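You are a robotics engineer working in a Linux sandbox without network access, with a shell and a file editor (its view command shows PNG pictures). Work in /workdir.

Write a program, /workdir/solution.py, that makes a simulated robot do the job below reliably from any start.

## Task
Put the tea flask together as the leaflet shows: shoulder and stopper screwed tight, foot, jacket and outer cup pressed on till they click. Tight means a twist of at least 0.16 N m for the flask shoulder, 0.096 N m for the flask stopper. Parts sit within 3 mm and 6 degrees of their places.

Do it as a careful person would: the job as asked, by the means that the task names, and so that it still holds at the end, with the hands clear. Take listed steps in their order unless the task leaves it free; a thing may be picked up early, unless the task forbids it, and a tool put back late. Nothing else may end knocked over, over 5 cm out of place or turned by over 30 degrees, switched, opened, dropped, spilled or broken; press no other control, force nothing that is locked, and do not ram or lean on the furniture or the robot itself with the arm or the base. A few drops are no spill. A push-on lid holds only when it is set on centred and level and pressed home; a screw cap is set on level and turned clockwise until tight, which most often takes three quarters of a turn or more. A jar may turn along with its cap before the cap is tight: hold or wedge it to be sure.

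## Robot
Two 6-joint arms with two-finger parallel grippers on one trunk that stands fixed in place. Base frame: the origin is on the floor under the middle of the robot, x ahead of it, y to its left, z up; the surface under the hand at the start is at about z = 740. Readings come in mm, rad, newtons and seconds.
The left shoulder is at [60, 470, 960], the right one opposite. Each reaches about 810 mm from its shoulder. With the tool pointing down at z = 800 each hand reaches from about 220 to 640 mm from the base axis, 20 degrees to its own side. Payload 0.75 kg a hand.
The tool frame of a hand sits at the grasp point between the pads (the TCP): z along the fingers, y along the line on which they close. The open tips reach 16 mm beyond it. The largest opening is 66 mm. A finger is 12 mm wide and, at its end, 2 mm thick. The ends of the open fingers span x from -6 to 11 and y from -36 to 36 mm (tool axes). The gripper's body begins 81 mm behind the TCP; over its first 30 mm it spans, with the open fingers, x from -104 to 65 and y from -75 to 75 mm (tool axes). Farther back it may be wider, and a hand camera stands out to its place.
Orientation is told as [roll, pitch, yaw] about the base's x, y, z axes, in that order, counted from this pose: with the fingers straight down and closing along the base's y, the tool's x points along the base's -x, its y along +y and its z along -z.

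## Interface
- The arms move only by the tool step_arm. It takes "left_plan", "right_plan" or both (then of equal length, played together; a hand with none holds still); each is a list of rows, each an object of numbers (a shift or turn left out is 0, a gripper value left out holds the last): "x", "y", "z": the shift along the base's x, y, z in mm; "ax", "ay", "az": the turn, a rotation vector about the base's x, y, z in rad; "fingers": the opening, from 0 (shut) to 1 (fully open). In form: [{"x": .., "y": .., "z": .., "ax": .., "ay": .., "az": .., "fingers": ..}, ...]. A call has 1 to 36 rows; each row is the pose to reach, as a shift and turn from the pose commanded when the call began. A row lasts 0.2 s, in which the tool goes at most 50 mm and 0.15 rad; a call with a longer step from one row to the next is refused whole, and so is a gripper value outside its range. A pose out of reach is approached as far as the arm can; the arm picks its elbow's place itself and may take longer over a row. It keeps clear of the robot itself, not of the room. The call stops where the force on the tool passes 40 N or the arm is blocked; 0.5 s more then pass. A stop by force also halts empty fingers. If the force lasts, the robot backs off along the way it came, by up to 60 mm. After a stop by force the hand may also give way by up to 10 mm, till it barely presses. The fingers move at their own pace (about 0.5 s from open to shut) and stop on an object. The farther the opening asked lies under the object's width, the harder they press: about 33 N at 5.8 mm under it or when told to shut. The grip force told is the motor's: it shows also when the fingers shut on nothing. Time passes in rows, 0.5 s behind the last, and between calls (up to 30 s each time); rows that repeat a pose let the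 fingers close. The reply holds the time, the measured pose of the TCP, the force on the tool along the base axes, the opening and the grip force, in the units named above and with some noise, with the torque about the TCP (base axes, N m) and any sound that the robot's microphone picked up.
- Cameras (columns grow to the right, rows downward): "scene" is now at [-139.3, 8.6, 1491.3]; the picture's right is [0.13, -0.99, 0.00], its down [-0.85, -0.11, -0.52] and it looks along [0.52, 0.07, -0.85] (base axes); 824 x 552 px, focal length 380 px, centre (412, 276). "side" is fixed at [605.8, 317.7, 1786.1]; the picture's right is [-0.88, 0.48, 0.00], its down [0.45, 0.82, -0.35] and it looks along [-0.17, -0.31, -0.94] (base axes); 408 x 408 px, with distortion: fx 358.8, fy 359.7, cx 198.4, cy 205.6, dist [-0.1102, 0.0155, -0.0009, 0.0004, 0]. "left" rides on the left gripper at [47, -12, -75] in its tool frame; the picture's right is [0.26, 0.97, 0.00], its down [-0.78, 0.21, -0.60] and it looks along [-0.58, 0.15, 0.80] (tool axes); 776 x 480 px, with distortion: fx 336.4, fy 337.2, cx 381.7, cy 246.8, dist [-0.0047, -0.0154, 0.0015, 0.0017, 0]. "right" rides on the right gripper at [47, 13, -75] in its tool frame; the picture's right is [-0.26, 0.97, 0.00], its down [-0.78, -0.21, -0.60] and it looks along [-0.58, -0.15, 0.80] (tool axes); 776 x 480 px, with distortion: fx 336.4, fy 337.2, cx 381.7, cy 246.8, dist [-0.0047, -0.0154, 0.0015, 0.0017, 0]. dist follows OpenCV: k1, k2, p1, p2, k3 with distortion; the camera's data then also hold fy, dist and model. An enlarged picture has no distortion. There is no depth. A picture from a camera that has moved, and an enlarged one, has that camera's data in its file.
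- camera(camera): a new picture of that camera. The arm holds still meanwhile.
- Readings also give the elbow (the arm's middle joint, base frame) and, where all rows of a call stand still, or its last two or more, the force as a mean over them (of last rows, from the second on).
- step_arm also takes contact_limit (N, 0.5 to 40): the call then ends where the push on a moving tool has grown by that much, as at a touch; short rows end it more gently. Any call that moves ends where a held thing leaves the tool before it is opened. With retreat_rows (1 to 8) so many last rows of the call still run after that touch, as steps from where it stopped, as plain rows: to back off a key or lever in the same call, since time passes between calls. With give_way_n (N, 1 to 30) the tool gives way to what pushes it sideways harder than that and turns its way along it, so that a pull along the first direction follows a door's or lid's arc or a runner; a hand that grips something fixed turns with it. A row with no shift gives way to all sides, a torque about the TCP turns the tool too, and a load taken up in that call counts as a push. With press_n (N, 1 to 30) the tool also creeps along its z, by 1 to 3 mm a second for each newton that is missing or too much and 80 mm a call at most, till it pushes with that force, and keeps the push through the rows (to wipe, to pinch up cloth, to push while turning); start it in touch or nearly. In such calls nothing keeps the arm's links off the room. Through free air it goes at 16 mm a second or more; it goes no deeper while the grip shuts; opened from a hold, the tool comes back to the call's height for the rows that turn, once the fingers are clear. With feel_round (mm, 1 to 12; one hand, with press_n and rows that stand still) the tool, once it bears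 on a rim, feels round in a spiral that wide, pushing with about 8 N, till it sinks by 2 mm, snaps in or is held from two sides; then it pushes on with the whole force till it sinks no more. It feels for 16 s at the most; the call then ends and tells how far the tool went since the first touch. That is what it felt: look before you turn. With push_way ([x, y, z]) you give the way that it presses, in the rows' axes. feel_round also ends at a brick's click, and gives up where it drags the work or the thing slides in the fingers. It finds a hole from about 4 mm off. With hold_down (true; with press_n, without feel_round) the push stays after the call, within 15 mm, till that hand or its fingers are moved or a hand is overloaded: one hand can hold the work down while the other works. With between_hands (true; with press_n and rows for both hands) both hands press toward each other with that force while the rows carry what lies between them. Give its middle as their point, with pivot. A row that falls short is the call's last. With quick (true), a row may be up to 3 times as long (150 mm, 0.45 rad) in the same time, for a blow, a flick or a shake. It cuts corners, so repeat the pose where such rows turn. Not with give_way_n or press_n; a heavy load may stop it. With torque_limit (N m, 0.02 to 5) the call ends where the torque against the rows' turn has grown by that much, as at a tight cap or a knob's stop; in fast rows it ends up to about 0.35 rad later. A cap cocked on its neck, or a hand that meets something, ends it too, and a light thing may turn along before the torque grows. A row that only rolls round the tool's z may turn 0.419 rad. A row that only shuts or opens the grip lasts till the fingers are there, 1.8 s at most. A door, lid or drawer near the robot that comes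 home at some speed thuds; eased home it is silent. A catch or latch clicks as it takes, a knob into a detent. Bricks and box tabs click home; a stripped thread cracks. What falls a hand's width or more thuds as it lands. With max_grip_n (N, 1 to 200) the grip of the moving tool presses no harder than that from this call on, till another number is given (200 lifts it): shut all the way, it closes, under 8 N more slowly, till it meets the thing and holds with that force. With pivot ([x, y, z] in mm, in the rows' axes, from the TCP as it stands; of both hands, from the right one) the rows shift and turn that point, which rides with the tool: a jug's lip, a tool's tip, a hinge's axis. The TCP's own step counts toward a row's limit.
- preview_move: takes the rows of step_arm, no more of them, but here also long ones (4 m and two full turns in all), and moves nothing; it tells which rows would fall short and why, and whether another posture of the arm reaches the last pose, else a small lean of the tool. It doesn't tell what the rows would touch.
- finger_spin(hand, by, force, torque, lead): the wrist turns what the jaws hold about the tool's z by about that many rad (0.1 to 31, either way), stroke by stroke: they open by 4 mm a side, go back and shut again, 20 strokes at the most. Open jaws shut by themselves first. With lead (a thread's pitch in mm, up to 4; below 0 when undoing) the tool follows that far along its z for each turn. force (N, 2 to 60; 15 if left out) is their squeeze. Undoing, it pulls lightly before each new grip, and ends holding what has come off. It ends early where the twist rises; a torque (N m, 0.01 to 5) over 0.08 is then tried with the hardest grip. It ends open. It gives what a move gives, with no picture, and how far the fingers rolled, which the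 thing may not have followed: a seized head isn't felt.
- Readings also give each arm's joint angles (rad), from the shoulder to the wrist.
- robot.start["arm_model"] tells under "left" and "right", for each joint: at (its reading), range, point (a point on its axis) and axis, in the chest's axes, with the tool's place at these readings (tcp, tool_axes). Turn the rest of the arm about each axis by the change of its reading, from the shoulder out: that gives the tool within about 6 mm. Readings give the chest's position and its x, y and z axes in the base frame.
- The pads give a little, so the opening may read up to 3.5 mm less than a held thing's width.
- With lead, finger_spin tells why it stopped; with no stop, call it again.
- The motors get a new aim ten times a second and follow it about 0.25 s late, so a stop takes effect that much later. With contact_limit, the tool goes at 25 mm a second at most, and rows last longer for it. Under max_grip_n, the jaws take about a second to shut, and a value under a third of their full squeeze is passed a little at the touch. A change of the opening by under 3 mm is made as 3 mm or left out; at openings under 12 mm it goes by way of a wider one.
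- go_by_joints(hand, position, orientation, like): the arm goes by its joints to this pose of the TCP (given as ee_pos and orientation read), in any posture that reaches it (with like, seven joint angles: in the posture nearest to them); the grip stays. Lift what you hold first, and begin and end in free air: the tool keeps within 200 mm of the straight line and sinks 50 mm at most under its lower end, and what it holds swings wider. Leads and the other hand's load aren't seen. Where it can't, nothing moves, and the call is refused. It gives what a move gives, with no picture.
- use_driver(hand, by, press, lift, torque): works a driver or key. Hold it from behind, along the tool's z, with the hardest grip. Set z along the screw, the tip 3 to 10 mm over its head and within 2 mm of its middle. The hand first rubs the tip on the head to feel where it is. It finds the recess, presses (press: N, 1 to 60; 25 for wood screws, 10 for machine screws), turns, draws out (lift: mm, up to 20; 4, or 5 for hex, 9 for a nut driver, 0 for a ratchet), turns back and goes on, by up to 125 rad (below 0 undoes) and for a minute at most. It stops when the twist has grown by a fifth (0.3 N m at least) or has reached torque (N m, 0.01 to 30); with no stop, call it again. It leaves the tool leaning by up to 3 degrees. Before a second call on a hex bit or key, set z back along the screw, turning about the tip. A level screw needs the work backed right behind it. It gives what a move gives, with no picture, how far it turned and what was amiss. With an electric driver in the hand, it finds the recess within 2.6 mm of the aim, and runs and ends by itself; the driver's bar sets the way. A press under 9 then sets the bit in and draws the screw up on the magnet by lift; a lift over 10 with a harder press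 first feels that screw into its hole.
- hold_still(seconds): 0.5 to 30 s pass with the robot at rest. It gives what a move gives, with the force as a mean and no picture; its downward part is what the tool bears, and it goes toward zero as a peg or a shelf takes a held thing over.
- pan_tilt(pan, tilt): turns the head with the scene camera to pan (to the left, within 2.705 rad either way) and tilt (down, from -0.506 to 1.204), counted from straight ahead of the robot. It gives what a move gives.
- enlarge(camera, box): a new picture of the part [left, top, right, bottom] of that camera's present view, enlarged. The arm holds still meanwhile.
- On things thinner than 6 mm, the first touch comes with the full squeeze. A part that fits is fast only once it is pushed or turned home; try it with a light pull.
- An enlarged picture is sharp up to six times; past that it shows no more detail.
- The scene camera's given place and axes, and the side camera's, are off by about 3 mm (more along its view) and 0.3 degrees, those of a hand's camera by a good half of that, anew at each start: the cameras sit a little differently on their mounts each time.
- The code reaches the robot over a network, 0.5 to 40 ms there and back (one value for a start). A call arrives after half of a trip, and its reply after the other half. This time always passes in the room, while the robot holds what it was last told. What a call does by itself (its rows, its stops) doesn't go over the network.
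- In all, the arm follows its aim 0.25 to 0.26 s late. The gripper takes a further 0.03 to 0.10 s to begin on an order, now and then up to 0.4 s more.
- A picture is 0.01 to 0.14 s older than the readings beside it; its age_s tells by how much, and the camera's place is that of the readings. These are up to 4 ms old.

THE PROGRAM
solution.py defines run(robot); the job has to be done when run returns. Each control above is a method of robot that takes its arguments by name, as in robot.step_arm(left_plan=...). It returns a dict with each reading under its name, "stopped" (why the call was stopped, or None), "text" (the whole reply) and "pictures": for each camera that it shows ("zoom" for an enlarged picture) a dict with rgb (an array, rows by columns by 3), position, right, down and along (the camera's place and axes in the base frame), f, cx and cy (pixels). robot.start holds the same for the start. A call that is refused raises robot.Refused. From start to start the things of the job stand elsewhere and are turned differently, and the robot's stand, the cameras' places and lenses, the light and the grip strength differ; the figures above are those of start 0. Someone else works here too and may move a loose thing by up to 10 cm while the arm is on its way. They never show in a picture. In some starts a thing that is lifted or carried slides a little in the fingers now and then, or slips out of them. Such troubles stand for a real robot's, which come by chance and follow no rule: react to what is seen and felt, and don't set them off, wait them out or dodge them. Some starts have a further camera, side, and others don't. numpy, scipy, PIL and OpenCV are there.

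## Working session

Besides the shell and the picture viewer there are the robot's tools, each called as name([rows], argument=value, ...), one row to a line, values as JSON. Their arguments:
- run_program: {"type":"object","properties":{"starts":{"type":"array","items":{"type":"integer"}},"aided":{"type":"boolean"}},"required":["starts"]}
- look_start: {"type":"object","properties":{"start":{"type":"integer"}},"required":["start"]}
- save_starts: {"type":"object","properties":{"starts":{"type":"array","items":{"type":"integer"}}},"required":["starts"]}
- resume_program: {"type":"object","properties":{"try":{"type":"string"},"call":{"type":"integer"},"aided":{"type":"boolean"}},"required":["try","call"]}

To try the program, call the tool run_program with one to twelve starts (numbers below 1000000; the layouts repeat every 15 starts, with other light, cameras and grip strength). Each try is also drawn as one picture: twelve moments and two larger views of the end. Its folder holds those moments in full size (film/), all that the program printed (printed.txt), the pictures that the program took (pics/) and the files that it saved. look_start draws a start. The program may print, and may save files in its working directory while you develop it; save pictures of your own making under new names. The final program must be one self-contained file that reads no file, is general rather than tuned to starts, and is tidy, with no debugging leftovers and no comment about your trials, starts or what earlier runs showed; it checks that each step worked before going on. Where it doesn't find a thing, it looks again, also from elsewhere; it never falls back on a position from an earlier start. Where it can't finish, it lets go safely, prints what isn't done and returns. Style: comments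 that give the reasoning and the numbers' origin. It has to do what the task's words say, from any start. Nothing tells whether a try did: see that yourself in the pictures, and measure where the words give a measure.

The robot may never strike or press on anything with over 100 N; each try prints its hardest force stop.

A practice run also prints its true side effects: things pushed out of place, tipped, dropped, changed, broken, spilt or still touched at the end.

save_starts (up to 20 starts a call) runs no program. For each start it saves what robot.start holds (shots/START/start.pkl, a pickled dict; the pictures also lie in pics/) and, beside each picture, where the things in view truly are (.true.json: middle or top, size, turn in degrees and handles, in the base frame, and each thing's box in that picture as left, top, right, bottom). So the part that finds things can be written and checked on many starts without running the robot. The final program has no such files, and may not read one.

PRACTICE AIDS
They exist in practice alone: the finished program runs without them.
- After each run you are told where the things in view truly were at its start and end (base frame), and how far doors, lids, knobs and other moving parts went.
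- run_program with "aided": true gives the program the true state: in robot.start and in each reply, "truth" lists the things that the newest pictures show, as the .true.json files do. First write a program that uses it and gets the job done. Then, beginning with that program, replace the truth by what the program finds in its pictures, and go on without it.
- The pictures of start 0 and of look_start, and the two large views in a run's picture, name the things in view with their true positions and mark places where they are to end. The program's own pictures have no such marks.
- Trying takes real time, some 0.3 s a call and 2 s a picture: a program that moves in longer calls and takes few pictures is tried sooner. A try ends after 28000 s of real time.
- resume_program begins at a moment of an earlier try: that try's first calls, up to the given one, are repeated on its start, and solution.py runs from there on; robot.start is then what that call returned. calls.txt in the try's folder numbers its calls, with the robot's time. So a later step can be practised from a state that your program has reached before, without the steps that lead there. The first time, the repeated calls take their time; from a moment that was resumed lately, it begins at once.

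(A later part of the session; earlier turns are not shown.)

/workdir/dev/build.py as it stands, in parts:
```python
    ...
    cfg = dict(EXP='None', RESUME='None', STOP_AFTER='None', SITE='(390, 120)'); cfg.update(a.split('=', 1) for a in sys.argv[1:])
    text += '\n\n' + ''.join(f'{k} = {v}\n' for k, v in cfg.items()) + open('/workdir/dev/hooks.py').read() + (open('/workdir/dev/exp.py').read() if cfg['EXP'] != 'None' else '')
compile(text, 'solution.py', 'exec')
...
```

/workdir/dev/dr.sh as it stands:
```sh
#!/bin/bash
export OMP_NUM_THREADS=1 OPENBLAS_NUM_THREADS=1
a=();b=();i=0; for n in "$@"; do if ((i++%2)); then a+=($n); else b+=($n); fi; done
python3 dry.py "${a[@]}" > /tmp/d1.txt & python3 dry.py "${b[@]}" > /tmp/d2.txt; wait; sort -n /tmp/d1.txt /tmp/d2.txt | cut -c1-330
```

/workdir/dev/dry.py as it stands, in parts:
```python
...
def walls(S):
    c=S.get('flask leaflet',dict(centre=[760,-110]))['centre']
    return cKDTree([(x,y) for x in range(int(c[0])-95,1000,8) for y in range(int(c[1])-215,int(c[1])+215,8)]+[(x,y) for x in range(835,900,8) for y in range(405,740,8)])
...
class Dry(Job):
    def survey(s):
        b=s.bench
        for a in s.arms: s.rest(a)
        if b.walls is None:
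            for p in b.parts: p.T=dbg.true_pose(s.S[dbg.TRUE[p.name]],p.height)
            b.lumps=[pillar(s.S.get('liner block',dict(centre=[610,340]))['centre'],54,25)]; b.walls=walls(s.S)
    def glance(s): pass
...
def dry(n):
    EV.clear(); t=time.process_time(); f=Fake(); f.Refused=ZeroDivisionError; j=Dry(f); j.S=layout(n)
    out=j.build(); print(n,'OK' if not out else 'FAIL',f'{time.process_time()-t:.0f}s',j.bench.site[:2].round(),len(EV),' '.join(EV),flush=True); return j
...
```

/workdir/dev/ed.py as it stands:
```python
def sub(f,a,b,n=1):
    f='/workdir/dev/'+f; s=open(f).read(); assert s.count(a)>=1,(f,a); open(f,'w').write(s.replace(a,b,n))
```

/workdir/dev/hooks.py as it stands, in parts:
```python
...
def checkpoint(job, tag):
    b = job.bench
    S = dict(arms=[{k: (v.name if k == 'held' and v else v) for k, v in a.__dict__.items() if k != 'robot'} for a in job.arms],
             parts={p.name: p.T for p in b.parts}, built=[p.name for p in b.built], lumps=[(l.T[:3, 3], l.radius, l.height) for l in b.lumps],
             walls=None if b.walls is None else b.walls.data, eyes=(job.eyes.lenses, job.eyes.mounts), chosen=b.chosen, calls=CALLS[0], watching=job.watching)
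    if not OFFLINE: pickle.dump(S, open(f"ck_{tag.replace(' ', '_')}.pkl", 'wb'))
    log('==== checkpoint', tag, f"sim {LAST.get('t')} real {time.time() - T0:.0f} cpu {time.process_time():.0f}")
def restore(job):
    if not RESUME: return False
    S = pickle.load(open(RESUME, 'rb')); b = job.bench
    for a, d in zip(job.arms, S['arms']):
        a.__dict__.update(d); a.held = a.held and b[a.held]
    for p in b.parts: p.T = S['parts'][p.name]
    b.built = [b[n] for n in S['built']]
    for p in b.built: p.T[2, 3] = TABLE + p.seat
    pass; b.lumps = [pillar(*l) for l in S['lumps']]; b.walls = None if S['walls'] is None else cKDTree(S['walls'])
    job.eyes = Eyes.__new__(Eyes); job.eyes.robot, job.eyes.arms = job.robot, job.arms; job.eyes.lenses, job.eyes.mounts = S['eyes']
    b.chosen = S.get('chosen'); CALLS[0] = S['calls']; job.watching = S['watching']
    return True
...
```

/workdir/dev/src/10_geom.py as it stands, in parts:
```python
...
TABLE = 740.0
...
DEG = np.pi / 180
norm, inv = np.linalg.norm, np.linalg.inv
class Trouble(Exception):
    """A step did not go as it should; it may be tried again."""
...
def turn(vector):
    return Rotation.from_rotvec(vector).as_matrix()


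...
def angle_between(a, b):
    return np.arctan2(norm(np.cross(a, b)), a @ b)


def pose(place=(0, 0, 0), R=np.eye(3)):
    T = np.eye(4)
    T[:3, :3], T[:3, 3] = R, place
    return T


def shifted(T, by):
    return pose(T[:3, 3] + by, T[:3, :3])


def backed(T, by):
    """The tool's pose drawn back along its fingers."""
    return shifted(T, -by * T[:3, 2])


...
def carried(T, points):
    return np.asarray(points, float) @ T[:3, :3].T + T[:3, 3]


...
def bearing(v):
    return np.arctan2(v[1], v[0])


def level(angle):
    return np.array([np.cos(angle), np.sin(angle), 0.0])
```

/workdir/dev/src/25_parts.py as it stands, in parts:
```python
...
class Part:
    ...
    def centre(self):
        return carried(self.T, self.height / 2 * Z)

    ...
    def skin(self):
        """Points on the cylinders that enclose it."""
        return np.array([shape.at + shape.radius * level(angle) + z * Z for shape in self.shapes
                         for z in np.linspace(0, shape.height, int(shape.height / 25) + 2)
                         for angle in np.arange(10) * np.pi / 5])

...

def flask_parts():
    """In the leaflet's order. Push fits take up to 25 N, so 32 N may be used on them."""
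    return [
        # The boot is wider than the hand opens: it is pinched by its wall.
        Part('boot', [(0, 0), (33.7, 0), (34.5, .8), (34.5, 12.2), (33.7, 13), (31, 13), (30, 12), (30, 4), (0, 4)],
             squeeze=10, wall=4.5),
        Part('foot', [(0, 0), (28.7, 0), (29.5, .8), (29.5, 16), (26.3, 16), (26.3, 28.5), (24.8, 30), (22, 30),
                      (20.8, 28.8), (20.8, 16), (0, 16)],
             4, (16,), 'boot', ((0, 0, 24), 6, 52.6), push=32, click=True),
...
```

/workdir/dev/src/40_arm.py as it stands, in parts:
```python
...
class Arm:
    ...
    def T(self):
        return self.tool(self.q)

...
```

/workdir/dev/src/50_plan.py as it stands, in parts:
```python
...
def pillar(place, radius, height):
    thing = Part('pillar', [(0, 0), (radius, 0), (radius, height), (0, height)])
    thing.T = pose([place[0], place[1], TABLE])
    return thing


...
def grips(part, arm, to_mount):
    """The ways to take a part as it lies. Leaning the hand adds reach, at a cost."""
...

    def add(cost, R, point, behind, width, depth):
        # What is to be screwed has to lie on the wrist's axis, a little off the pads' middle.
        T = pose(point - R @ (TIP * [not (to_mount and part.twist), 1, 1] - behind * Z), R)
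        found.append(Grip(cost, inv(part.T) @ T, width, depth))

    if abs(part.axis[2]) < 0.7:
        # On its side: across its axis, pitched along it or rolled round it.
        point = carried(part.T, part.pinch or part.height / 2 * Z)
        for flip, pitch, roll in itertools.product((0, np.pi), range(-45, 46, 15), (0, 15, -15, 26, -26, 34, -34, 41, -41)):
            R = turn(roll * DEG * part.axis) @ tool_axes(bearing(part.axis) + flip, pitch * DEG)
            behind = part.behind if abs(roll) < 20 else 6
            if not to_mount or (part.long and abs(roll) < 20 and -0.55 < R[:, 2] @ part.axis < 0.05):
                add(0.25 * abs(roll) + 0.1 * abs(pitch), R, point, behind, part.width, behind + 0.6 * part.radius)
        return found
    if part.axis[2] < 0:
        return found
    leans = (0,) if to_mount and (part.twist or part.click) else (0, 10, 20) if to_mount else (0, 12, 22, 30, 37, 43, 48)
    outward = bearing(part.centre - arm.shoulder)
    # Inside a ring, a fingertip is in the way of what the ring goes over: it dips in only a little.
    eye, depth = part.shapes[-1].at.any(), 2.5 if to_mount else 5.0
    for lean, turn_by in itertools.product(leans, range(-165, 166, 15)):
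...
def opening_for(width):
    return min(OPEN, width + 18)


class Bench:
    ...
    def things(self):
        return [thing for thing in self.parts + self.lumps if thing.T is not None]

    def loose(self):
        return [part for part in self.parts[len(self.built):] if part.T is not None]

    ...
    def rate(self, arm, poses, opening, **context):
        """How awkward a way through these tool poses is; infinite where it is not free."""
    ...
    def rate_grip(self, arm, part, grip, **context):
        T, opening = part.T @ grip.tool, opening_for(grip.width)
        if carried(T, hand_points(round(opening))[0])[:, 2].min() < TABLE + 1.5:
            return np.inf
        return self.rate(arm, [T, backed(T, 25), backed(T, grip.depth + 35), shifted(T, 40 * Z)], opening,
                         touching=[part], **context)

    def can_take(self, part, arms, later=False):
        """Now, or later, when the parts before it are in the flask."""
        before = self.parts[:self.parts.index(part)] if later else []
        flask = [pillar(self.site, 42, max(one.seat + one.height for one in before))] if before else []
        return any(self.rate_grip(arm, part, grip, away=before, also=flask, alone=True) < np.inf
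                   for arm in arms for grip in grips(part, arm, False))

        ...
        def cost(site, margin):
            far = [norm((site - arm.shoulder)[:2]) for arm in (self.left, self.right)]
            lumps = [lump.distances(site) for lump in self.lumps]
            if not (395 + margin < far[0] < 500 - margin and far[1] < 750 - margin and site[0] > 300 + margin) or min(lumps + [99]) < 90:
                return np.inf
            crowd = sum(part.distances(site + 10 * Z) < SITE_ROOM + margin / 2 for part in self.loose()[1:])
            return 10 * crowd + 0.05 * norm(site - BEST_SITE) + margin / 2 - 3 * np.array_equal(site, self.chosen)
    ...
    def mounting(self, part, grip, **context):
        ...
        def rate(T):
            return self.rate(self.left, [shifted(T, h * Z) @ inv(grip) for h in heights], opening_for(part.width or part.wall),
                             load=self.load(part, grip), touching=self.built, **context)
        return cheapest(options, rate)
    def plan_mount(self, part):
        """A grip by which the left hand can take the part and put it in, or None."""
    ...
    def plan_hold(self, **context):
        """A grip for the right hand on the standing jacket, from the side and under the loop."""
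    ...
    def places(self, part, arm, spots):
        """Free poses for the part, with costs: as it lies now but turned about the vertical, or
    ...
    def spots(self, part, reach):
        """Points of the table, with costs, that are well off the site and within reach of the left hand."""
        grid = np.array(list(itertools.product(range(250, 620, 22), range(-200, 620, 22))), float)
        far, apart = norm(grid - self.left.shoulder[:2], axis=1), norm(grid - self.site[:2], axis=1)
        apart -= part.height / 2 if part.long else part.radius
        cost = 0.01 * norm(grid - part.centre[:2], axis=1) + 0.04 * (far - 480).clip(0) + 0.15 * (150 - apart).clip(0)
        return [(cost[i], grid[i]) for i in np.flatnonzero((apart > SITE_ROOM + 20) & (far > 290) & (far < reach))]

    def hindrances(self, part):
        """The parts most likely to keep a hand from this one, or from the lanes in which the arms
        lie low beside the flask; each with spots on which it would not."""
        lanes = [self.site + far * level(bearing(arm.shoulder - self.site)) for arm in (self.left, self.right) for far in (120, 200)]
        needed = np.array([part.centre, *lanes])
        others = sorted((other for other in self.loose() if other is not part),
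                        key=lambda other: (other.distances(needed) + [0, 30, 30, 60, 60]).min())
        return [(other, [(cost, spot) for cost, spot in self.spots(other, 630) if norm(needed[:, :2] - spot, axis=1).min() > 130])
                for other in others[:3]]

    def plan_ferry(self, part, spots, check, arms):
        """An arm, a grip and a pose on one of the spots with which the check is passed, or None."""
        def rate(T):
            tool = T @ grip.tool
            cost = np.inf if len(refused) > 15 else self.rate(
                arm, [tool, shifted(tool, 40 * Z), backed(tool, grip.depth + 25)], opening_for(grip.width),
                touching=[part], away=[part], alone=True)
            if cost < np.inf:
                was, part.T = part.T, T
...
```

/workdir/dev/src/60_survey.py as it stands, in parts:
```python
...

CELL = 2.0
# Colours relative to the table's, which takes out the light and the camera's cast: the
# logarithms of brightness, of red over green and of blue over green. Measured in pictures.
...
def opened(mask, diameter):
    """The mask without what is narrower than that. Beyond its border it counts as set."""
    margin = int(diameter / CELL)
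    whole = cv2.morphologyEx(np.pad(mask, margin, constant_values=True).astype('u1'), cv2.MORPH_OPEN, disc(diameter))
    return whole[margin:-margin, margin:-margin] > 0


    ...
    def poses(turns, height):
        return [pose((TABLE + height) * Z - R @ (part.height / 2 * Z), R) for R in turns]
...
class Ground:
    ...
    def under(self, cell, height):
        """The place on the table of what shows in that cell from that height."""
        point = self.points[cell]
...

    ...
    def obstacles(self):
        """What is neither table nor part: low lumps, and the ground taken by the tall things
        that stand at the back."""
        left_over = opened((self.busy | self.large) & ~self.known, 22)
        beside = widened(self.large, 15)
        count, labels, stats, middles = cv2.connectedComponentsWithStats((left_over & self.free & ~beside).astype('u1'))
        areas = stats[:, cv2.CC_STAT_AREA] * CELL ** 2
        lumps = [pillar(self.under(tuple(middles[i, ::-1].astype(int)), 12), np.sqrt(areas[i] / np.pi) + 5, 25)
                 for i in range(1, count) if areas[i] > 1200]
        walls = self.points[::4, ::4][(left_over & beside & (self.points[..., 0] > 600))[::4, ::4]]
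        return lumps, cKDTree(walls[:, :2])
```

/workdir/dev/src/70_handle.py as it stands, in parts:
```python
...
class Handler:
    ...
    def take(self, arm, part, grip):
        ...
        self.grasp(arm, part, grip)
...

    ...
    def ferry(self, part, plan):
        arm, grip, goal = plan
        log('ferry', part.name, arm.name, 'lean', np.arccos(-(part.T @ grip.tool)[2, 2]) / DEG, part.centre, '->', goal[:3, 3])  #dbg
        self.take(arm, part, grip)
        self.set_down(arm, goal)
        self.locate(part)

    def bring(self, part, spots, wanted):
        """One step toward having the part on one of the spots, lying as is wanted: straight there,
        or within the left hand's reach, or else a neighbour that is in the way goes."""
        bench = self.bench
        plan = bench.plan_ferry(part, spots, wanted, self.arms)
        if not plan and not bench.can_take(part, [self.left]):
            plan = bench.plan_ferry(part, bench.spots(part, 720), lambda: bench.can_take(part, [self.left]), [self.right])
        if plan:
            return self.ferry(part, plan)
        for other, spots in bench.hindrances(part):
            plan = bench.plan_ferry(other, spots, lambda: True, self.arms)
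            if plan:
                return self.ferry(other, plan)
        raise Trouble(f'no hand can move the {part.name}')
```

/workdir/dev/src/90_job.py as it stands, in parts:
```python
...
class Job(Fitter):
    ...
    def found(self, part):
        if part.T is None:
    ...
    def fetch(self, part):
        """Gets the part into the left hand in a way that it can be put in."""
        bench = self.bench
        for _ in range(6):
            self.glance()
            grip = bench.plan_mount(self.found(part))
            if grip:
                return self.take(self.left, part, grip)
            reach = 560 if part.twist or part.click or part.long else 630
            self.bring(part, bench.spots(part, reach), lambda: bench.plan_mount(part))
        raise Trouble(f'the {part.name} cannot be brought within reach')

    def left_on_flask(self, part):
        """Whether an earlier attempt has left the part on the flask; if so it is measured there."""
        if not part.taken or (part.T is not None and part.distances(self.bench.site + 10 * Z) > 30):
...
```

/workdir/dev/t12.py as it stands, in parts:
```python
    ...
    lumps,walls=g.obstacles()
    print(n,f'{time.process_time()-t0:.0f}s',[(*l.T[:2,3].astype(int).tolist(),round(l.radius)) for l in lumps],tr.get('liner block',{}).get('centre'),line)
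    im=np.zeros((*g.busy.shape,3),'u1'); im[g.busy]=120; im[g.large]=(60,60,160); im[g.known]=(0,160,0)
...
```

```bash
cd /workdir/dev && python3 - <<'E'
from ed import sub
f='src/25_parts.py'
sub(f,'''def flask_parts():''','''class Lump(Part):
    """Something low that is no part of the flask, as the box round these points of the table."""

    def __init__(self, points, height):
        middle, size, angle = cv2.minAreaRect(points[:, :2].astype('f4'))
        self.half = np.r_[size, height] / 2
        super().__init__('lump', [(0, 0), (max(size) / 2, 0), (max(size) / 2, height), (0, height)])
        self.T = pose([*middle, TABLE], turn(angle * DEG * Z))

    def distances(self, points):
        out = np.abs(carried(inv(self.T), points) - self.half * Z) - self.half
        return norm(out.clip(0), axis=-1) + out.max(-1).clip(None, 0)


def flask_parts():''')
f='src/60_survey.py'
s=open(f).read()
a=s.index('        count, labels, stats, middles'); b=s.index('        walls = self.points')
s=s[:a]+'''        count, labels = cv2.connectedComponents((left_over & self.free & ~beside).astype('u1'))
        lumps = []
        for blob in (labels == label for label in range(1, count)):
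            # Its top, taken to be as high as the wooden block's, lies over the ground that it covers.
            top = self.under(blob, LUMP_HEIGHT)
            top = top[(blob | self.known)[tuple(((top - self.points[0, 0])[:, :2] / CELL).round().astype(int).clip(0).T)]]
            if len(top) * CELL ** 2 > 1000:
                lumps.append(Lump(top, LUMP_HEIGHT))
'''+s[b:]
s=s.replace("CELL = 2.0\n","CELL, LUMP_HEIGHT = 2.0, 25.0\n")
open(f,'w').write(s)
f='src/50_plan.py'
sub(f,'''        point = carried(part.T, part.pinch or part.height / 2 * Z)
        for flip, pitch, roll in itertools.product((0, np.pi), range(-45, 46, 15), (0, 15, -15, 26, -26, 34, -34, 41, -41)):
''','''        rolls, offsets = (0, 15, -15, 26, -26, 34, -34, 41, -41), (0, -35, 14, 42) if part.long and not to_mount else (0,)
        for flip, pitch, roll, offset in itertools.product((0, np.pi), range(-45, 46, 15), rolls, offsets):
            point = carried(part.T, part.pinch or part.height / 2 * Z) + offset * part.axis
''')
sub(f,"add(0.25 * abs(roll) + 0.1 * abs(pitch), R,","add(0.25 * abs(roll) + 0.1 * abs(pitch) + 0.3 * abs(offset), R,")
sub(f,'''            return self.rate(self.left, [shifted(T, h * Z) @ inv(grip) for h in heights], opening_for(part.width or part.wall),
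                             load=self.load(part, grip), touching=self.built, **context)''','''            poses = [shifted(T, h * Z) @ inv(grip) for h in heights]
            return self.rate(self.left, poses + [backed(poses[0], 70 if part.long else 35)], opening_for(part.width or part.wall),
                             load=self.load(part, grip), touching=self.built, **context)''')
s=open(f).read()
a=s.index('    def hindrances'); b=s.index('    def plan_ferry')
s=s[:a]+'''    def lanes(self):
        """Points of the table over which the arms lie low when they hold the flask from the side."""
        return np.array([self.site + far * level(bearing(arm.shoulder - self.site))
                         for arm in (self.left, self.right) for far in (120, 200)])

    def hindrances(self, part, needed):
        """The parts next to these points, nearest first, each with spots that are well clear."""
        others = [other for other in self.loose() if other is not part and other.distances(needed).min() < 85]
        return [(other, [(cost, spot) for cost, spot in self.spots(other, 630) if norm(needed[:, :2] - spot, axis=1).min() > 140])
                for other in sorted(others, key=lambda other: other.distances(needed).min())]

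'''+s[b:]
open(f,'w').write(s)
sub(f,"        return [(cost[i], grid[i])","        cost += 0.06 * (90 - norm(grid[:, None] - self.lanes()[:, :2], axis=2).min(1)).clip(0)\n        return [(cost[i], grid[i])")
f='src/70_handle.py'
s=open(f).read()
a=s.index('    def bring(self')
s=s[:a]+'''    def make_room(self, part, needed):
        for other, spots in self.bench.hindrances(part, needed):
            plan = self.bench.plan_ferry(other, spots, lambda: True, self.arms)
            if plan:
                return self.ferry(other, plan)
        raise Trouble(f'the hands have no room to work on the {part.name}')

    def bring(self, part, spots, wanted):
        """One step toward having the part on one of the spots, lying as is wanted: straight there,
        or within the left hand's reach, or else something that is in the way goes."""
        bench = self.bench
        plan = bench.plan_ferry(part, spots, wanted, self.arms)
        if not plan and not bench.can_take(part, [self.left]):
            plan = bench.plan_ferry(part, bench.spots(part, 720), lambda: bench.can_take(part, [self.left]), [self.right])
        if plan:
            self.ferry(part, plan)
        elif bench.built and bench.can_take(part, [self.left]):
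            self.make_room(part, bench.lanes()[:2])
        else:
            self.make_room(part, np.array([part.centre, *bench.lanes()[2:]]))
'''
s=s.replace("np.arccos(-(part.T @ grip.tool)[2, 2]) / DEG","angle_between(-Z, (part.T @ grip.tool)[:3, 2]) / DEG")
open(f,'w').write(s)
f='src/90_job.py'
sub(f,'''            grip = bench.plan_mount(self.found(part))
            if grip:
                return self.take(self.left, part, grip)
            reach = 560 if part.twist or part.click or part.long else 630
            self.bring(part, bench.spots(part, reach), lambda: bench.plan_mount(part))
''','''            grip = bench.plan_mount(self.found(part))
            if part.twist and not bench.plan_hold(away=[part], alone=True):
                self.make_room(part, bench.lanes()[2:])
            elif grip:
                return self.take(self.left, part, grip)
            else:
                reach = 560 if part.twist or part.click or part.long else 630
                self.bring(part, bench.spots(part, reach), lambda: bench.plan_mount(part))
''')
sub(f,"for _ in range(6):\n            self.glance()","for _ in range(7):\n            self.glance()")
sub('dry.py',"[pillar(s.S.get('liner block',dict(centre=[610,340]))['centre'],54,25)]","[Lump(np.array([(1,1),(1,-1),(-1,1),(-1,-1)])*36.+s.S.get('liner block',dict(centre=[610,340]))['centre'][:2],25)]")
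sub('t12.py',"round(l.radius))","*(2*l.half[:2]).astype(int).tolist())")
sub('hooks.py',"lumps=[(l.T[:3, 3], l.radius, l.height) for l in b.lumps]","lumps=[carried(l.T, l.half * np.array([(1, 1, 0), (1, -1, 0), (-1, 1, 0), (-1, -1, 0)])) for l in b.lumps]")
sub('hooks.py',"[pillar(*l) for l in S['lumps']]","[Lump(l, 25) for l in S['lumps']]")
E
python3 t12.py | cut -c1-100; timeout 480 ./dr.sh $(seq 0 14)
```

```text
1 9s [(594, 337, 91, 69)] [610.0, 340.0, 752.0] []
2 10s [(594, 337, 77, 90)] None []
3 10s [(609, 388, 67, 67)] [610.0, 390.0, 752.0] ['jacket e[-1.00 -3.00 -0.00] a88 s(53.49, 0.91, 0.
4 10s [(605, 340, 79, 88)] [610.0, 340.0, 752.0] []
5 12s [(595, 370, 83, 88)] None []
6 10s [(608, 341, 69, 65)] None []
8 11s [(605, 429, 81, 81)] [610.0, 440.0, 752.0] []
10 9s [(596, 431, 81, 90)] [610.0, 440.0, 752.0] []
0 OK 11s [ 331.00   89.00] 6 boot:l12 cushion:l37 loop:r37 gasket:r0 stopper:r43 inner cup:r0
1 OK 39s [ 345.00  161.00] 6 liner:l0 boot:l0 jacket:l34 gasket:r37 strainer:r22 stopper:r0
2 OK 8s [ 340.00  154.00] 7 jacket:l0 boot:l22 cushion:l30 loop:r0 strainer:r12 shoulder:r0 stopper:l12
3 OK 11s [ 370.00  134.00] 6 shoulder:l0 boot:l22 loop:r0 strainer:l30 stopper:r48 inner cup:r0
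4 OK 9s [ 376.00  142.00] 7 liner:l0 boot:l0 loop:r37 shoulder:l12 stopper:r0 inner cup:r0 outer cup:l43
5 FAIL 7s [ 344.00  113.00] 6 shoulder:l0 boot:l22 liner:l30 loop:l22 gasket:r0 !!stopper: the hands have no room to work on the stopper
6 OK 13s [ 401.00  156.00] 8 outer cup:l0 boot:l0 cushion:l0 foot:l30 strainer:r0 shoulder:r0 stopper:l43 inner cup:r22
7 OK 25s [ 345.00  139.00] 8 strainer:l0 boot:l0 cushion:l43 liner:l26 loop:r30 shoulder:r0 stopper:r48 inner cup:r0
8 OK 11s [ 321.00   75.00] 6 inner cup:l0 boot:l0 foot:l22 jacket:l30 loop:r12 shoulder:l12
9 OK 14s [ 383.00  170.00] 10 boot:l0 foot:l30 cushion:r0 jacket:l21 loop:r0 loop:l0 gasket:r0 shoulder:r0 stopper:r43 inner cup:r0
10 OK 32s [ 385.00  122.00] 7 boot:l0 jacket:l34 loop:l22 gasket:r0 shoulder:r48 stopper:r43 inner cup:r12
11 FAIL 3s [ 388.00  135.00] 4 outer cup:l0 boot:l0 gasket:l0 !!foot: the hands have no room to work on the foot
12 OK 11s [ 370.00  145.00] 5 strainer:l0 boot:l12 loop:r0 shoulder:r0 stopper:r37
13 OK 9s [ 340.00  176.00] 8 shoulder:l0 boot:l0 foot:l12 cushion:l30 liner:l26 loop:r30 gasket:r12 inner cup:r0
14 FAIL 4s [ 337.00  114.00] 4 boot:l0 foot:l12 loop:l0 !!jacket: the hands have no room to work on the jacket
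```

```bash
cd /workdir/dev && python3 - <<'E'
from ed import sub
f='src/60_survey.py'
sub(f,'''            # Its top, taken to be as high as the wooden block's, lies over the ground that it covers.
            top = self.under(blob, LUMP_HEIGHT)
''','''            # Its top, the brightest face and as high as the wooden block's, lies over ground that it covers.
            light = self.colours[..., 0]
            top = self.under(opened(blob & (light > np.median(light[blob]) - 0.1), 10), LUMP_HEIGHT)
''')
E
python3 t12.py | cut -c1-70 &
cat > t14.py <<'E'
from dry import *
import dry as D
for n,name in ((5,'stopper'),(11,'foot'),(14,'jacket')):
    D.rng=np.random.default_rng(int(sys.argv[1])); j=dry(n); b=j.bench; p=b[name]
    if p in b.built: continue
    print(p.centre,p.axis,[ (a.name,round(norm((p.centre-a.shoulder)[:2]))) for a in j.arms],[(o.name,round(float(o.distances(carried(p.T,p.skin())).min()))) for o in b.things() if o is not p and o.distances(p.centre)<150],'wall',b.walls.query(p.centre[:2])[0].round())
    for a in j.arms:
        ok=[g for g in grips(p,a,False) if b.rate_grip(a,p,g,alone=True)<np.inf]
        print(a.name,len(ok),sorted({round(angle_between(-Z,(p.T@g.tool)[:3,2])/DEG) for g in ok}),len(b.places(p,a,b.spots(p,560))))
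E
python3 t14.py 0; wait
```

```text
5 FAIL 7s [ 355.00  121.00] 6 shoulder:l0 boot:l22 liner:l30 loop:l22 gasket:r0 !!stopper: the hands have no room to work on the stopper
1 9s [(605, 338, 67, 69)] [610.0, 340.0, 752.0] []
2 10s [(606, 341, 67, 67)] None []
3 10s [(609, 388, 67, 67)] [610.0, 390.0, 752.0] ['jacket e[-1.00 -3.0
4 10s [(615, 344, 69, 67)] [610.0, 340.0, 752.0] []
5 12s [(605, 378, 67, 67)] None []
6 10s [(608, 341, 65, 69)] None []
8 11s [(610, 436, 67, 69)] [610.0, 440.0, 752.0] []
10 10s [(607, 438, 67, 67)] [610.0, 440.0, 752.0] []Traceback (most recent call last):
  File "/workdir/dev/t14.py", line 6, in <module>
    print(p.centre,p.axis,[ (a.name,round(norm((p.centre-a.shoulder)[:2]))) for a in j.arms],[(o.name,round(float(o.distances(carried(p.T,p.skin())).min()))) for o in b.things() if o is not p and o.distances(p.centre)<150],'wall',b.walls.query(p.centre[:2])[0].round())
                                                                                                                                                                                                                                      ^^^^^^^^^^^^^^^^^^^^^^^^^^^^^^^^^^^^
AttributeError: 'float' object has no attribute 'round'
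```

```bash
cd /workdir/dev && wc -l src/*.py *.py && cat src/10_geom.py src/20_shapes.py src/25_parts.py
```

```text
    82 src/10_geom.py
   128 src/20_shapes.py
   118 src/25_parts.py
   258 src/30_vision.py
   223 src/40_arm.py
   356 src/50_plan.py
    90 src/55_eyes.py
   164 src/60_survey.py
   266 src/70_handle.py
   196 src/80_fit.py
   132 src/90_job.py
    11 build.py
    40 cases.py
    20 dbg.py
    71 dry.py
     2 ed.py
     4 exp.py
   130 fit0.py
    60 hooks.py
    38 kin.py
    11 load.py
    12 mont.py
    43 off.py
     6 ov.py
    15 prof0.py
     4 sv.py
    10 t1.py
     7 t10.py
    16 t11.py
    24 t12.py
    16 t13.py
     9 t14.py
    25 t2.py
     8 t3.py
    11 t4.py
    19 t5.py
    31 t6.py
    32 t7.py
    15 t8.py
    19 t9.py
  2722 total
"""Put the tea flask together."""
import collections
import functools
import itertools

import cv2
import numpy as np
from scipy.spatial import cKDTree
from scipy.spatial.transform import Rotation

# ---------------------------------------------------------------- geometry
# Lengths are in mm, angles in rad, poses are 4 x 4 matrices in the base frame.

TABLE = 740.0
X, Y, Z = np.eye(3)
DEG = np.pi / 180
norm, inv = np.linalg.norm, np.linalg.inv


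class Trouble(Exception):
    """A step did not go as it should; it may be tried again."""


def unit(v):
    return np.asarray(v, float) / norm(v)


def turn(vector):
    return Rotation.from_rotvec(vector).as_matrix()


def turn_vector(R):
    return Rotation.from_matrix(R).as_rotvec()


def turn_onto(a, b):
    """The smallest turn that takes the unit vector a to b."""
    axis = np.cross(a, b)
    if norm(axis) < 1e-9:
        return np.eye(3) if a @ b > 0 else turn(np.pi * unit(np.cross(a, [.6, .8, .1])))
    return turn(unit(axis) * np.arctan2(norm(axis), a @ b))


def angle_between(a, b):
    return np.arctan2(norm(np.cross(a, b)), a @ b)


def pose(place=(0, 0, 0), R=np.eye(3)):
    T = np.eye(4)
    T[:3, :3], T[:3, 3] = R, place
    return T


def shifted(T, by):
    return pose(T[:3, 3] + by, T[:3, :3])


def backed(T, by):
    """The tool's pose drawn back along its fingers."""
    return shifted(T, -by * T[:3, 2])


def turned(T, R, about):
    return pose(about + R @ (T[:3, 3] - about), R @ T[:3, :3])


def carried(T, points):
    return np.asarray(points, float) @ T[:3, :3].T + T[:3, 3]


def tool_axes(heading, lean=0.0):
    """Fingers down, then leant forward along the heading; the camera is at the rear."""
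    return turn(heading * Z) @ turn((np.pi - lean) * Y)


def bearing(v):
    return np.arctan2(v[1], v[0])


def level(angle):
    return np.array([np.cos(angle), np.sin(angle), 0.0])

# ------------------------------------------------------------------ shapes


class Lathe:
    """A solid of revolution: its section as (radius, height) corners, counter-clockwise."""

    def __init__(self, section, at=(0, 0, 0)):
        self.section, self.at = np.array(section, float), np.array(at, float)
        self.sides = np.roll(self.section, -1, 0) - self.section
        self.lengths = norm(self.sides, axis=1)
        self.normals = self.sides[:, ::-1] * [1, -1] / self.lengths[:, None]
        self.radius, self.height = self.section.max(0)

    def moved(self, by):
        return Lathe(self.section, self.at + by)

    def hides(self, points, eye):
        """Whether the line from each point to the eye meets one of the section's cones."""
        P, D = points - self.at, eye - points
        real = self.section[:, 0] + np.abs(self.sides[:, 0]) > 0
        (r, z), (dr, dz) = self.section[real].T, self.sides[real].T
        dz = np.where(np.abs(dz) < 1e-3, 1e-3, dz)
        r0, r1 = r + dr / dz * (P[:, 2:] - z), dr / dz * D[:, 2:]
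        a = (D[:, :2] ** 2).sum(1)[:, None] - r1 ** 2
        b = (P[:, :2] * D[:, :2]).sum(1)[:, None] - r0 * r1
        square = b * b - a * ((P[:, :2] ** 2).sum(1)[:, None] - r0 ** 2)
        root, hit = np.sqrt(np.maximum(square, 0)), False
        for t in ((-b + root) / a, (-b - root) / a):
            along = (P[:, 2:] + t * D[:, 2:] - z) / dz
            hit = hit | ((square > 0) & (t > 0) & (t < 1) & (along >= 0) & (along <= 1)).any(1)
        return hit

    def edges(self, eye, step):
        """Points on the edges that face the eye, with their tangents, outward normals, and
        whether they are outline (a jump in depth) rather than a mere crease."""
        eye, found = eye - self.at, []
        for i, (r, z) in enumerate(self.section):
            if r == 0:
                continue
            count = int(np.clip(2 * np.pi * r / step, 24, 200))
            angles = (np.arange(count) + .5) * 2 * np.pi / count
            out = np.c_[np.cos(angles), np.sin(angles), np.zeros(count)]
            P = r * out + z * Z
            sight = (eye - P) / norm(eye - P, axis=1, keepdims=True)
            faces = [self.normals[j, 0] * out + self.normals[j, 1] * Z for j in (i - 1, i)]
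            facing = [(face * sight).sum(1) for face in faces]
            outline = facing[0] * facing[1] < 0
            # A crease is of use only where no other edge runs right beside it.
            wide = np.minimum(facing[0] * self.lengths[i - 1], facing[1] * self.lengths[i]) > step
            keep = outline | wide
            found.append((P[keep], np.cross(Z, out)[keep], (faces[0] + faces[1])[keep], outline[keep]))
            # The two lines along which the sight grazes the side that begins at this corner.
            nr, nz = self.normals[i]
            if nr > 0.2 and self.lengths[i] > 2.5:
                cosine = (nr * r + nz * (z - eye[2])) / (nr * norm(eye[:2]))
                count = int(np.clip(self.lengths[i] / step, 2, 80))
                line = self.section[i] + (np.arange(count)[:, None] + .5) / count * self.sides[i]
                for sign in (1, -1) if abs(cosine) < 1 else ():
                    out = level(bearing(eye) + sign * np.arccos(cosine))
                    tangent = unit(self.sides[i, 0] * out + self.sides[i, 1] * Z)
                    found.append((line[:, :1] * out + line[:, 1:] * Z, np.tile(tangent, (count, 1)),
                                  np.tile(nr * out + nz * Z, (count, 1)), np.ones(count, bool)))
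        P, tangents, normals, outline = map(np.concatenate, zip(*found))
        return P + self.at, tangents, normals, outline


class Wire:
    """Straight outline edges, each as its two ends."""

    def __init__(self, lines):
        self.lines = np.array(lines, float)

    def hides(self, points, eye):
        return np.zeros(len(points), bool)

    def edges(self, eye, step):
        shares = np.linspace(.12, .88, 16)[:, None]
        P = np.concatenate([a + shares * (b - a) for a, b in self.lines])
        tangents = np.repeat([unit(b - a) for a, b in self.lines], len(shares), 0)
        return P, tangents, 0 * P, np.ones(len(P), bool)


class Slab:
    """A box whose x and y ranges taper from one z to another: a piece of a hand."""

    def __init__(self, z0, x0, y0, z1, x1=None, y1=None):
        self.z = np.array([z0, z1], float)
        self.ranges = np.array([[x0, y0], [x1 or x0, y1 or y0]], float)

    def hides(self, points, eye, margin=1.5):
        """Clips the lines of sight against the six faces, widened by the margin."""
        planes = [(-Z, -self.z.min()), (Z, self.z.max())]
        for axis, end in itertools.product((0, 1), (0, 1)):
            slope = np.diff(self.ranges[:, axis, end])[0] / np.diff(self.z)[0]
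            sign = 2 * end - 1
            planes.append((sign * (np.eye(3)[axis] - slope * Z),
                           sign * (self.ranges[0, axis, end] - slope * self.z[0])))
        normals, offsets = map(np.array, zip(*planes))
        rate = (eye - points) @ normals.T
        t = (offsets + margin - points @ normals.T) / np.where(rate == 0, 1e-9, rate)
        return np.where(rate < 0, t, 0).max(1).clip(0) < np.where(rate >= 0, t, 1).min(1).clip(None, 1)

    def skin(self, spacing=18):
        """Points all over the surface."""
        extents = np.r_[np.diff(self.ranges)[..., 0].max(0), np.ptp(self.z)]
        shares = np.array(list(itertools.product(*(np.linspace(0, 1, int(e / spacing) + 2) for e in extents))))
        shares = shares[((shares == 0) | (shares == 1)).any(1)]
        ranges = self.ranges[0] + shares[:, 2, None, None] * (self.ranges[1] - self.ranges[0])
        return np.c_[ranges[..., 0] + shares[:, :2] * np.diff(ranges)[..., 0],
                     self.z[0] + shares[:, 2] * (self.z[1] - self.z[0])]


def hand_slabs(opening):
    """The hand in its tool frame, measured from pictures of it: fingers, rail, wrist, the
    camera on its stalk and the bracket opposite."""
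    def across(side, thickness):
        return sorted([side * opening / 2, side * (opening / 2 + thickness)])
    fingers = [Slab(15.5, (-0.5, 9), across(side, 2.5), -58, (-27, 29), across(side, 27)) for side in (1, -1)]
    carriages = [Slab(-58, (-24, 24), across(side, 27), -76) for side in (1, -1)]
    return fingers + carriages + [Slab(-76, (-30, 30), (-75, 75), -106), Slab(-106, (-38, 32), (-32, 32), -235),
                                  Slab(-66, (30, 65), (-25, 25), -93), Slab(-86, (-104, -30), (-33, 33), -134)]


def finger_edges(opening):
    """The fingers' outline as the hand's own camera sees it: the tip and the edges leading to it."""
    lines = np.array([((8.8, -0.2, 14.2), (-0.7, -0.4, 13.8)), ((0.0, -0.5, 15.3), (-11.7, 2.7, -17.4)),
                      ((8.5, 1.0, 15.7), (15.4, 14.9, -17.7))])
    return Wire([(line + opening / 2 * Y) * [1, side, 1] for line in lines for side in (1, -1)])
# ------------------------------------------------------------------- parts


class Part:
    """A part of the flask. Its frame has the origin in the middle of its base and z up its axis.

    section  its outline, measured from enlarged pictures
    seat     the height of its base over the table in the finished flask
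    gates    heights of its base at which it is lined up, the last 3 mm over the narrowest entry
    host     the part on which it is centred
    pinch    the point between the pads, how far that lies behind the fingertips, the width there
    squeeze  the grip force in N: low for rubber and foam, which would bulge
    push     the most force in N that it may take to go home
    twist    the torque in N m that makes it tight, if it is screwed on
    wall     the wall's thickness, if it can be carried by that

    T is its pose, None while unknown; taken and source are the last grip on it and where it lay
    then; fallen tells that it may lie any way up, and fast that it has clicked or is tight.
    """

    def __init__(self, name, section, seat=0.0, gates=(), host=None, pinch=None, squeeze=200, push=10,
                 twist=0.0, click=False, eye=None, wall=0.0):
        self.name, self.seat, self.gates, self.host = name, seat, gates, host
        self.shapes = [Lathe(section)] + ([eye] if eye else [])
        self.radius, self.height = self.shapes[0].radius, self.shapes[0].height
        self.pinch, self.behind, self.width = pinch or (None, 0, 0)
        self.squeeze, self.push, self.twist, self.click = squeeze, push, twist, click
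        self.wall, self.long = wall, self.height > 100
        self.T = self.taken = self.source = None
        self.fallen, self.fast, self.yaw = False, False, 0.0

    @property
    def centre(self):
        return carried(self.T, self.height / 2 * Z)

    @property
    def axis(self):
        return self.T[:3, 2]

    @property
    def excess(self):
        """How far it is above its seat."""
        return self.T[2, 3] - TABLE - self.seat

    @property
    def entered(self):
        return self.T[2, 3] - TABLE < self.gates[-1] - 5

    def body(self, shift=0.0, twist=0.0):
        return Body(self.shapes, self.T, shift, twist, self.height / 2 * Z)

    def skin(self):
        """Points on the cylinders that enclose it."""
        return np.array([shape.at + shape.radius * level(angle) + z * Z for shape in self.shapes
                         for z in np.linspace(0, shape.height, int(shape.height / 25) + 2)
                         for angle in np.arange(10) * np.pi / 5])

    def distances(self, points):
        """From the points to those cylinders."""
        P, found = carried(inv(self.T), points), []
        for shape in self.shapes:
            out = np.hypot(P[..., 0] - shape.at[0], P[..., 1] - shape.at[1]) - shape.radius
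            over = np.abs(P[..., 2] - shape.height / 2) - shape.height / 2
            found.append(np.where((out > 0) & (over > 0), np.hypot(out, over), np.maximum(out, over)))
        return np.min(found, 0)


class Lump(Part):
    """Something low that is no part of the flask, as the box round these points of the table."""

    def __init__(self, points, height):
        middle, size, angle = cv2.minAreaRect(points[:, :2].astype('f4'))
        self.half = np.r_[size, height] / 2
        super().__init__('lump', [(0, 0), (max(size) / 2, 0), (max(size) / 2, height), (0, height)])
        self.T = pose([*middle, TABLE], turn(angle * DEG * Z))

    def distances(self, points):
        out = np.abs(carried(inv(self.T), points) - self.half * Z) - self.half
        return norm(out.clip(0), axis=-1) + out.max(-1).clip(None, 0)


def flask_parts():
    """In the leaflet's order. Push fits take up to 25 N, so 32 N may be used on them."""
    return [
        # The boot is wider than the hand opens: it is pinched by its wall.
        Part('boot', [(0, 0), (33.7, 0), (34.5, .8), (34.5, 12.2), (33.7, 13), (31, 13), (30, 12), (30, 4), (0, 4)],
             squeeze=10, wall=4.5),
        Part('foot', [(0, 0), (28.7, 0), (29.5, .8), (29.5, 16), (26.3, 16), (26.3, 28.5), (24.8, 30), (22, 30),
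                      (20.8, 28.8), (20.8, 16), (0, 16)],
             4, (16,), 'boot', ((0, 0, 24), 6, 52.6), push=32, click=True),
        Part('cushion', [(0, 0), (19, 0), (19.8, .8), (19.8, 23.2), (19, 24), (8.5, 24), (5.3, 20.5), (5.3, 3), (0, 3)],
             20, (37,), 'foot', ((0, 0, 20), 4, 39.6), squeeze=12),
        Part('liner', [(0, 0), (4.5, 0), (4.5, 13), (17, 13), (23.3, 19), (23.3, 144.2), (21.6, 150), (16.2, 150),
                       (16.2, 170), (13.4, 170), (13.4, 25), (0, 25)],
             30, (47,), 'cushion', ((0, 0, 88), 12, 46.6), push=28),
        Part('jacket', [(27, 0), (29.3, 0), (29.3, 118), (32.5, 119), (32.5, 121), (29.3, 122), (29.3, 146),
                        (26, 146), (26, 158), (24.5, 158), (24.5, 144), (27, 144)],
             20, (205, 185, 140, 100, 63, 37), 'liner', ((0, 0, 92), 12, 58.6), push=32, click=True),
        # So is the loop: it is taken by its eye.
        Part('loop', [(31.5, 0), (33.2, 0), (34, .8), (34, 15.2), (33.2, 16), (31, 16), (30, 15), (30, 1.5)],
             142, (182, 169), 'jacket', ((47.5, 0, 9), 6, 33), wall=4,
             eye=Lathe([(11.5, 0), (15.7, 0), (16.5, .8), (16.5, 15.2), (15.7, 16), (11.5, 16)], (47.5, 0, 0))),
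        # Gripped from outside, the gasket would go oval.
        Part('gasket', [(17.2, 0), (21.7, 0), (22.5, .8), (22.5, 9.2), (21.7, 10), (17.2, 10)],
             180, (203,), 'liner', squeeze=10, push=32, wall=5.3),
        Part('strainer', [(0, 0), (11.5, 0), (12.8, 1.5), (12.8, 46), (16.4, 46), (16.4, 53), (15.4, 54),
                          (11.8, 54), (11.8, 2), (0, 2)],
             155, (203,), 'liner', ((0, 0, 50.5), 3.5, 32.8), squeeze=15),
        Part('shoulder', [(26.5, 0), (29.7, 0), (29.7, 30), (20.5, 30), (20.5, 53), (19.5, 54), (17.5, 54),
                          (16.5, 53), (16.5, 26), (26.5, 26)],
             166, (194, 181), 'jacket', ((0, 0, 43), 10, 41), twist=0.16),
        Part('stopper', [(0, 0), (14.5, 0), (15.8, 1.3), (15.8, 10), (19.3, 10), (19.3, 25), (18.3, 26), (0, 26)],
             210, (223,), 'shoulder', ((0, 0, 18), 6.5, 38.6), twist=0.096),
        Part('inner cup', [(22, 0), (24.5, 0), (24.5, 45.5), (23, 47), (0, 47), (0, 44), (22, 44)],
             196, (239, 223), 'shoulder', ((0, 0, 37), 10, 49), squeeze=15),
        Part('outer cup', [(26, 0), (28.5, 0), (28.5, 50.5), (27, 52), (0, 52), (0, 49), (26, 49)],
             196, (246,), 'inner cup', ((0, 0, 40), 12, 57), push=32, click=True)]
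```

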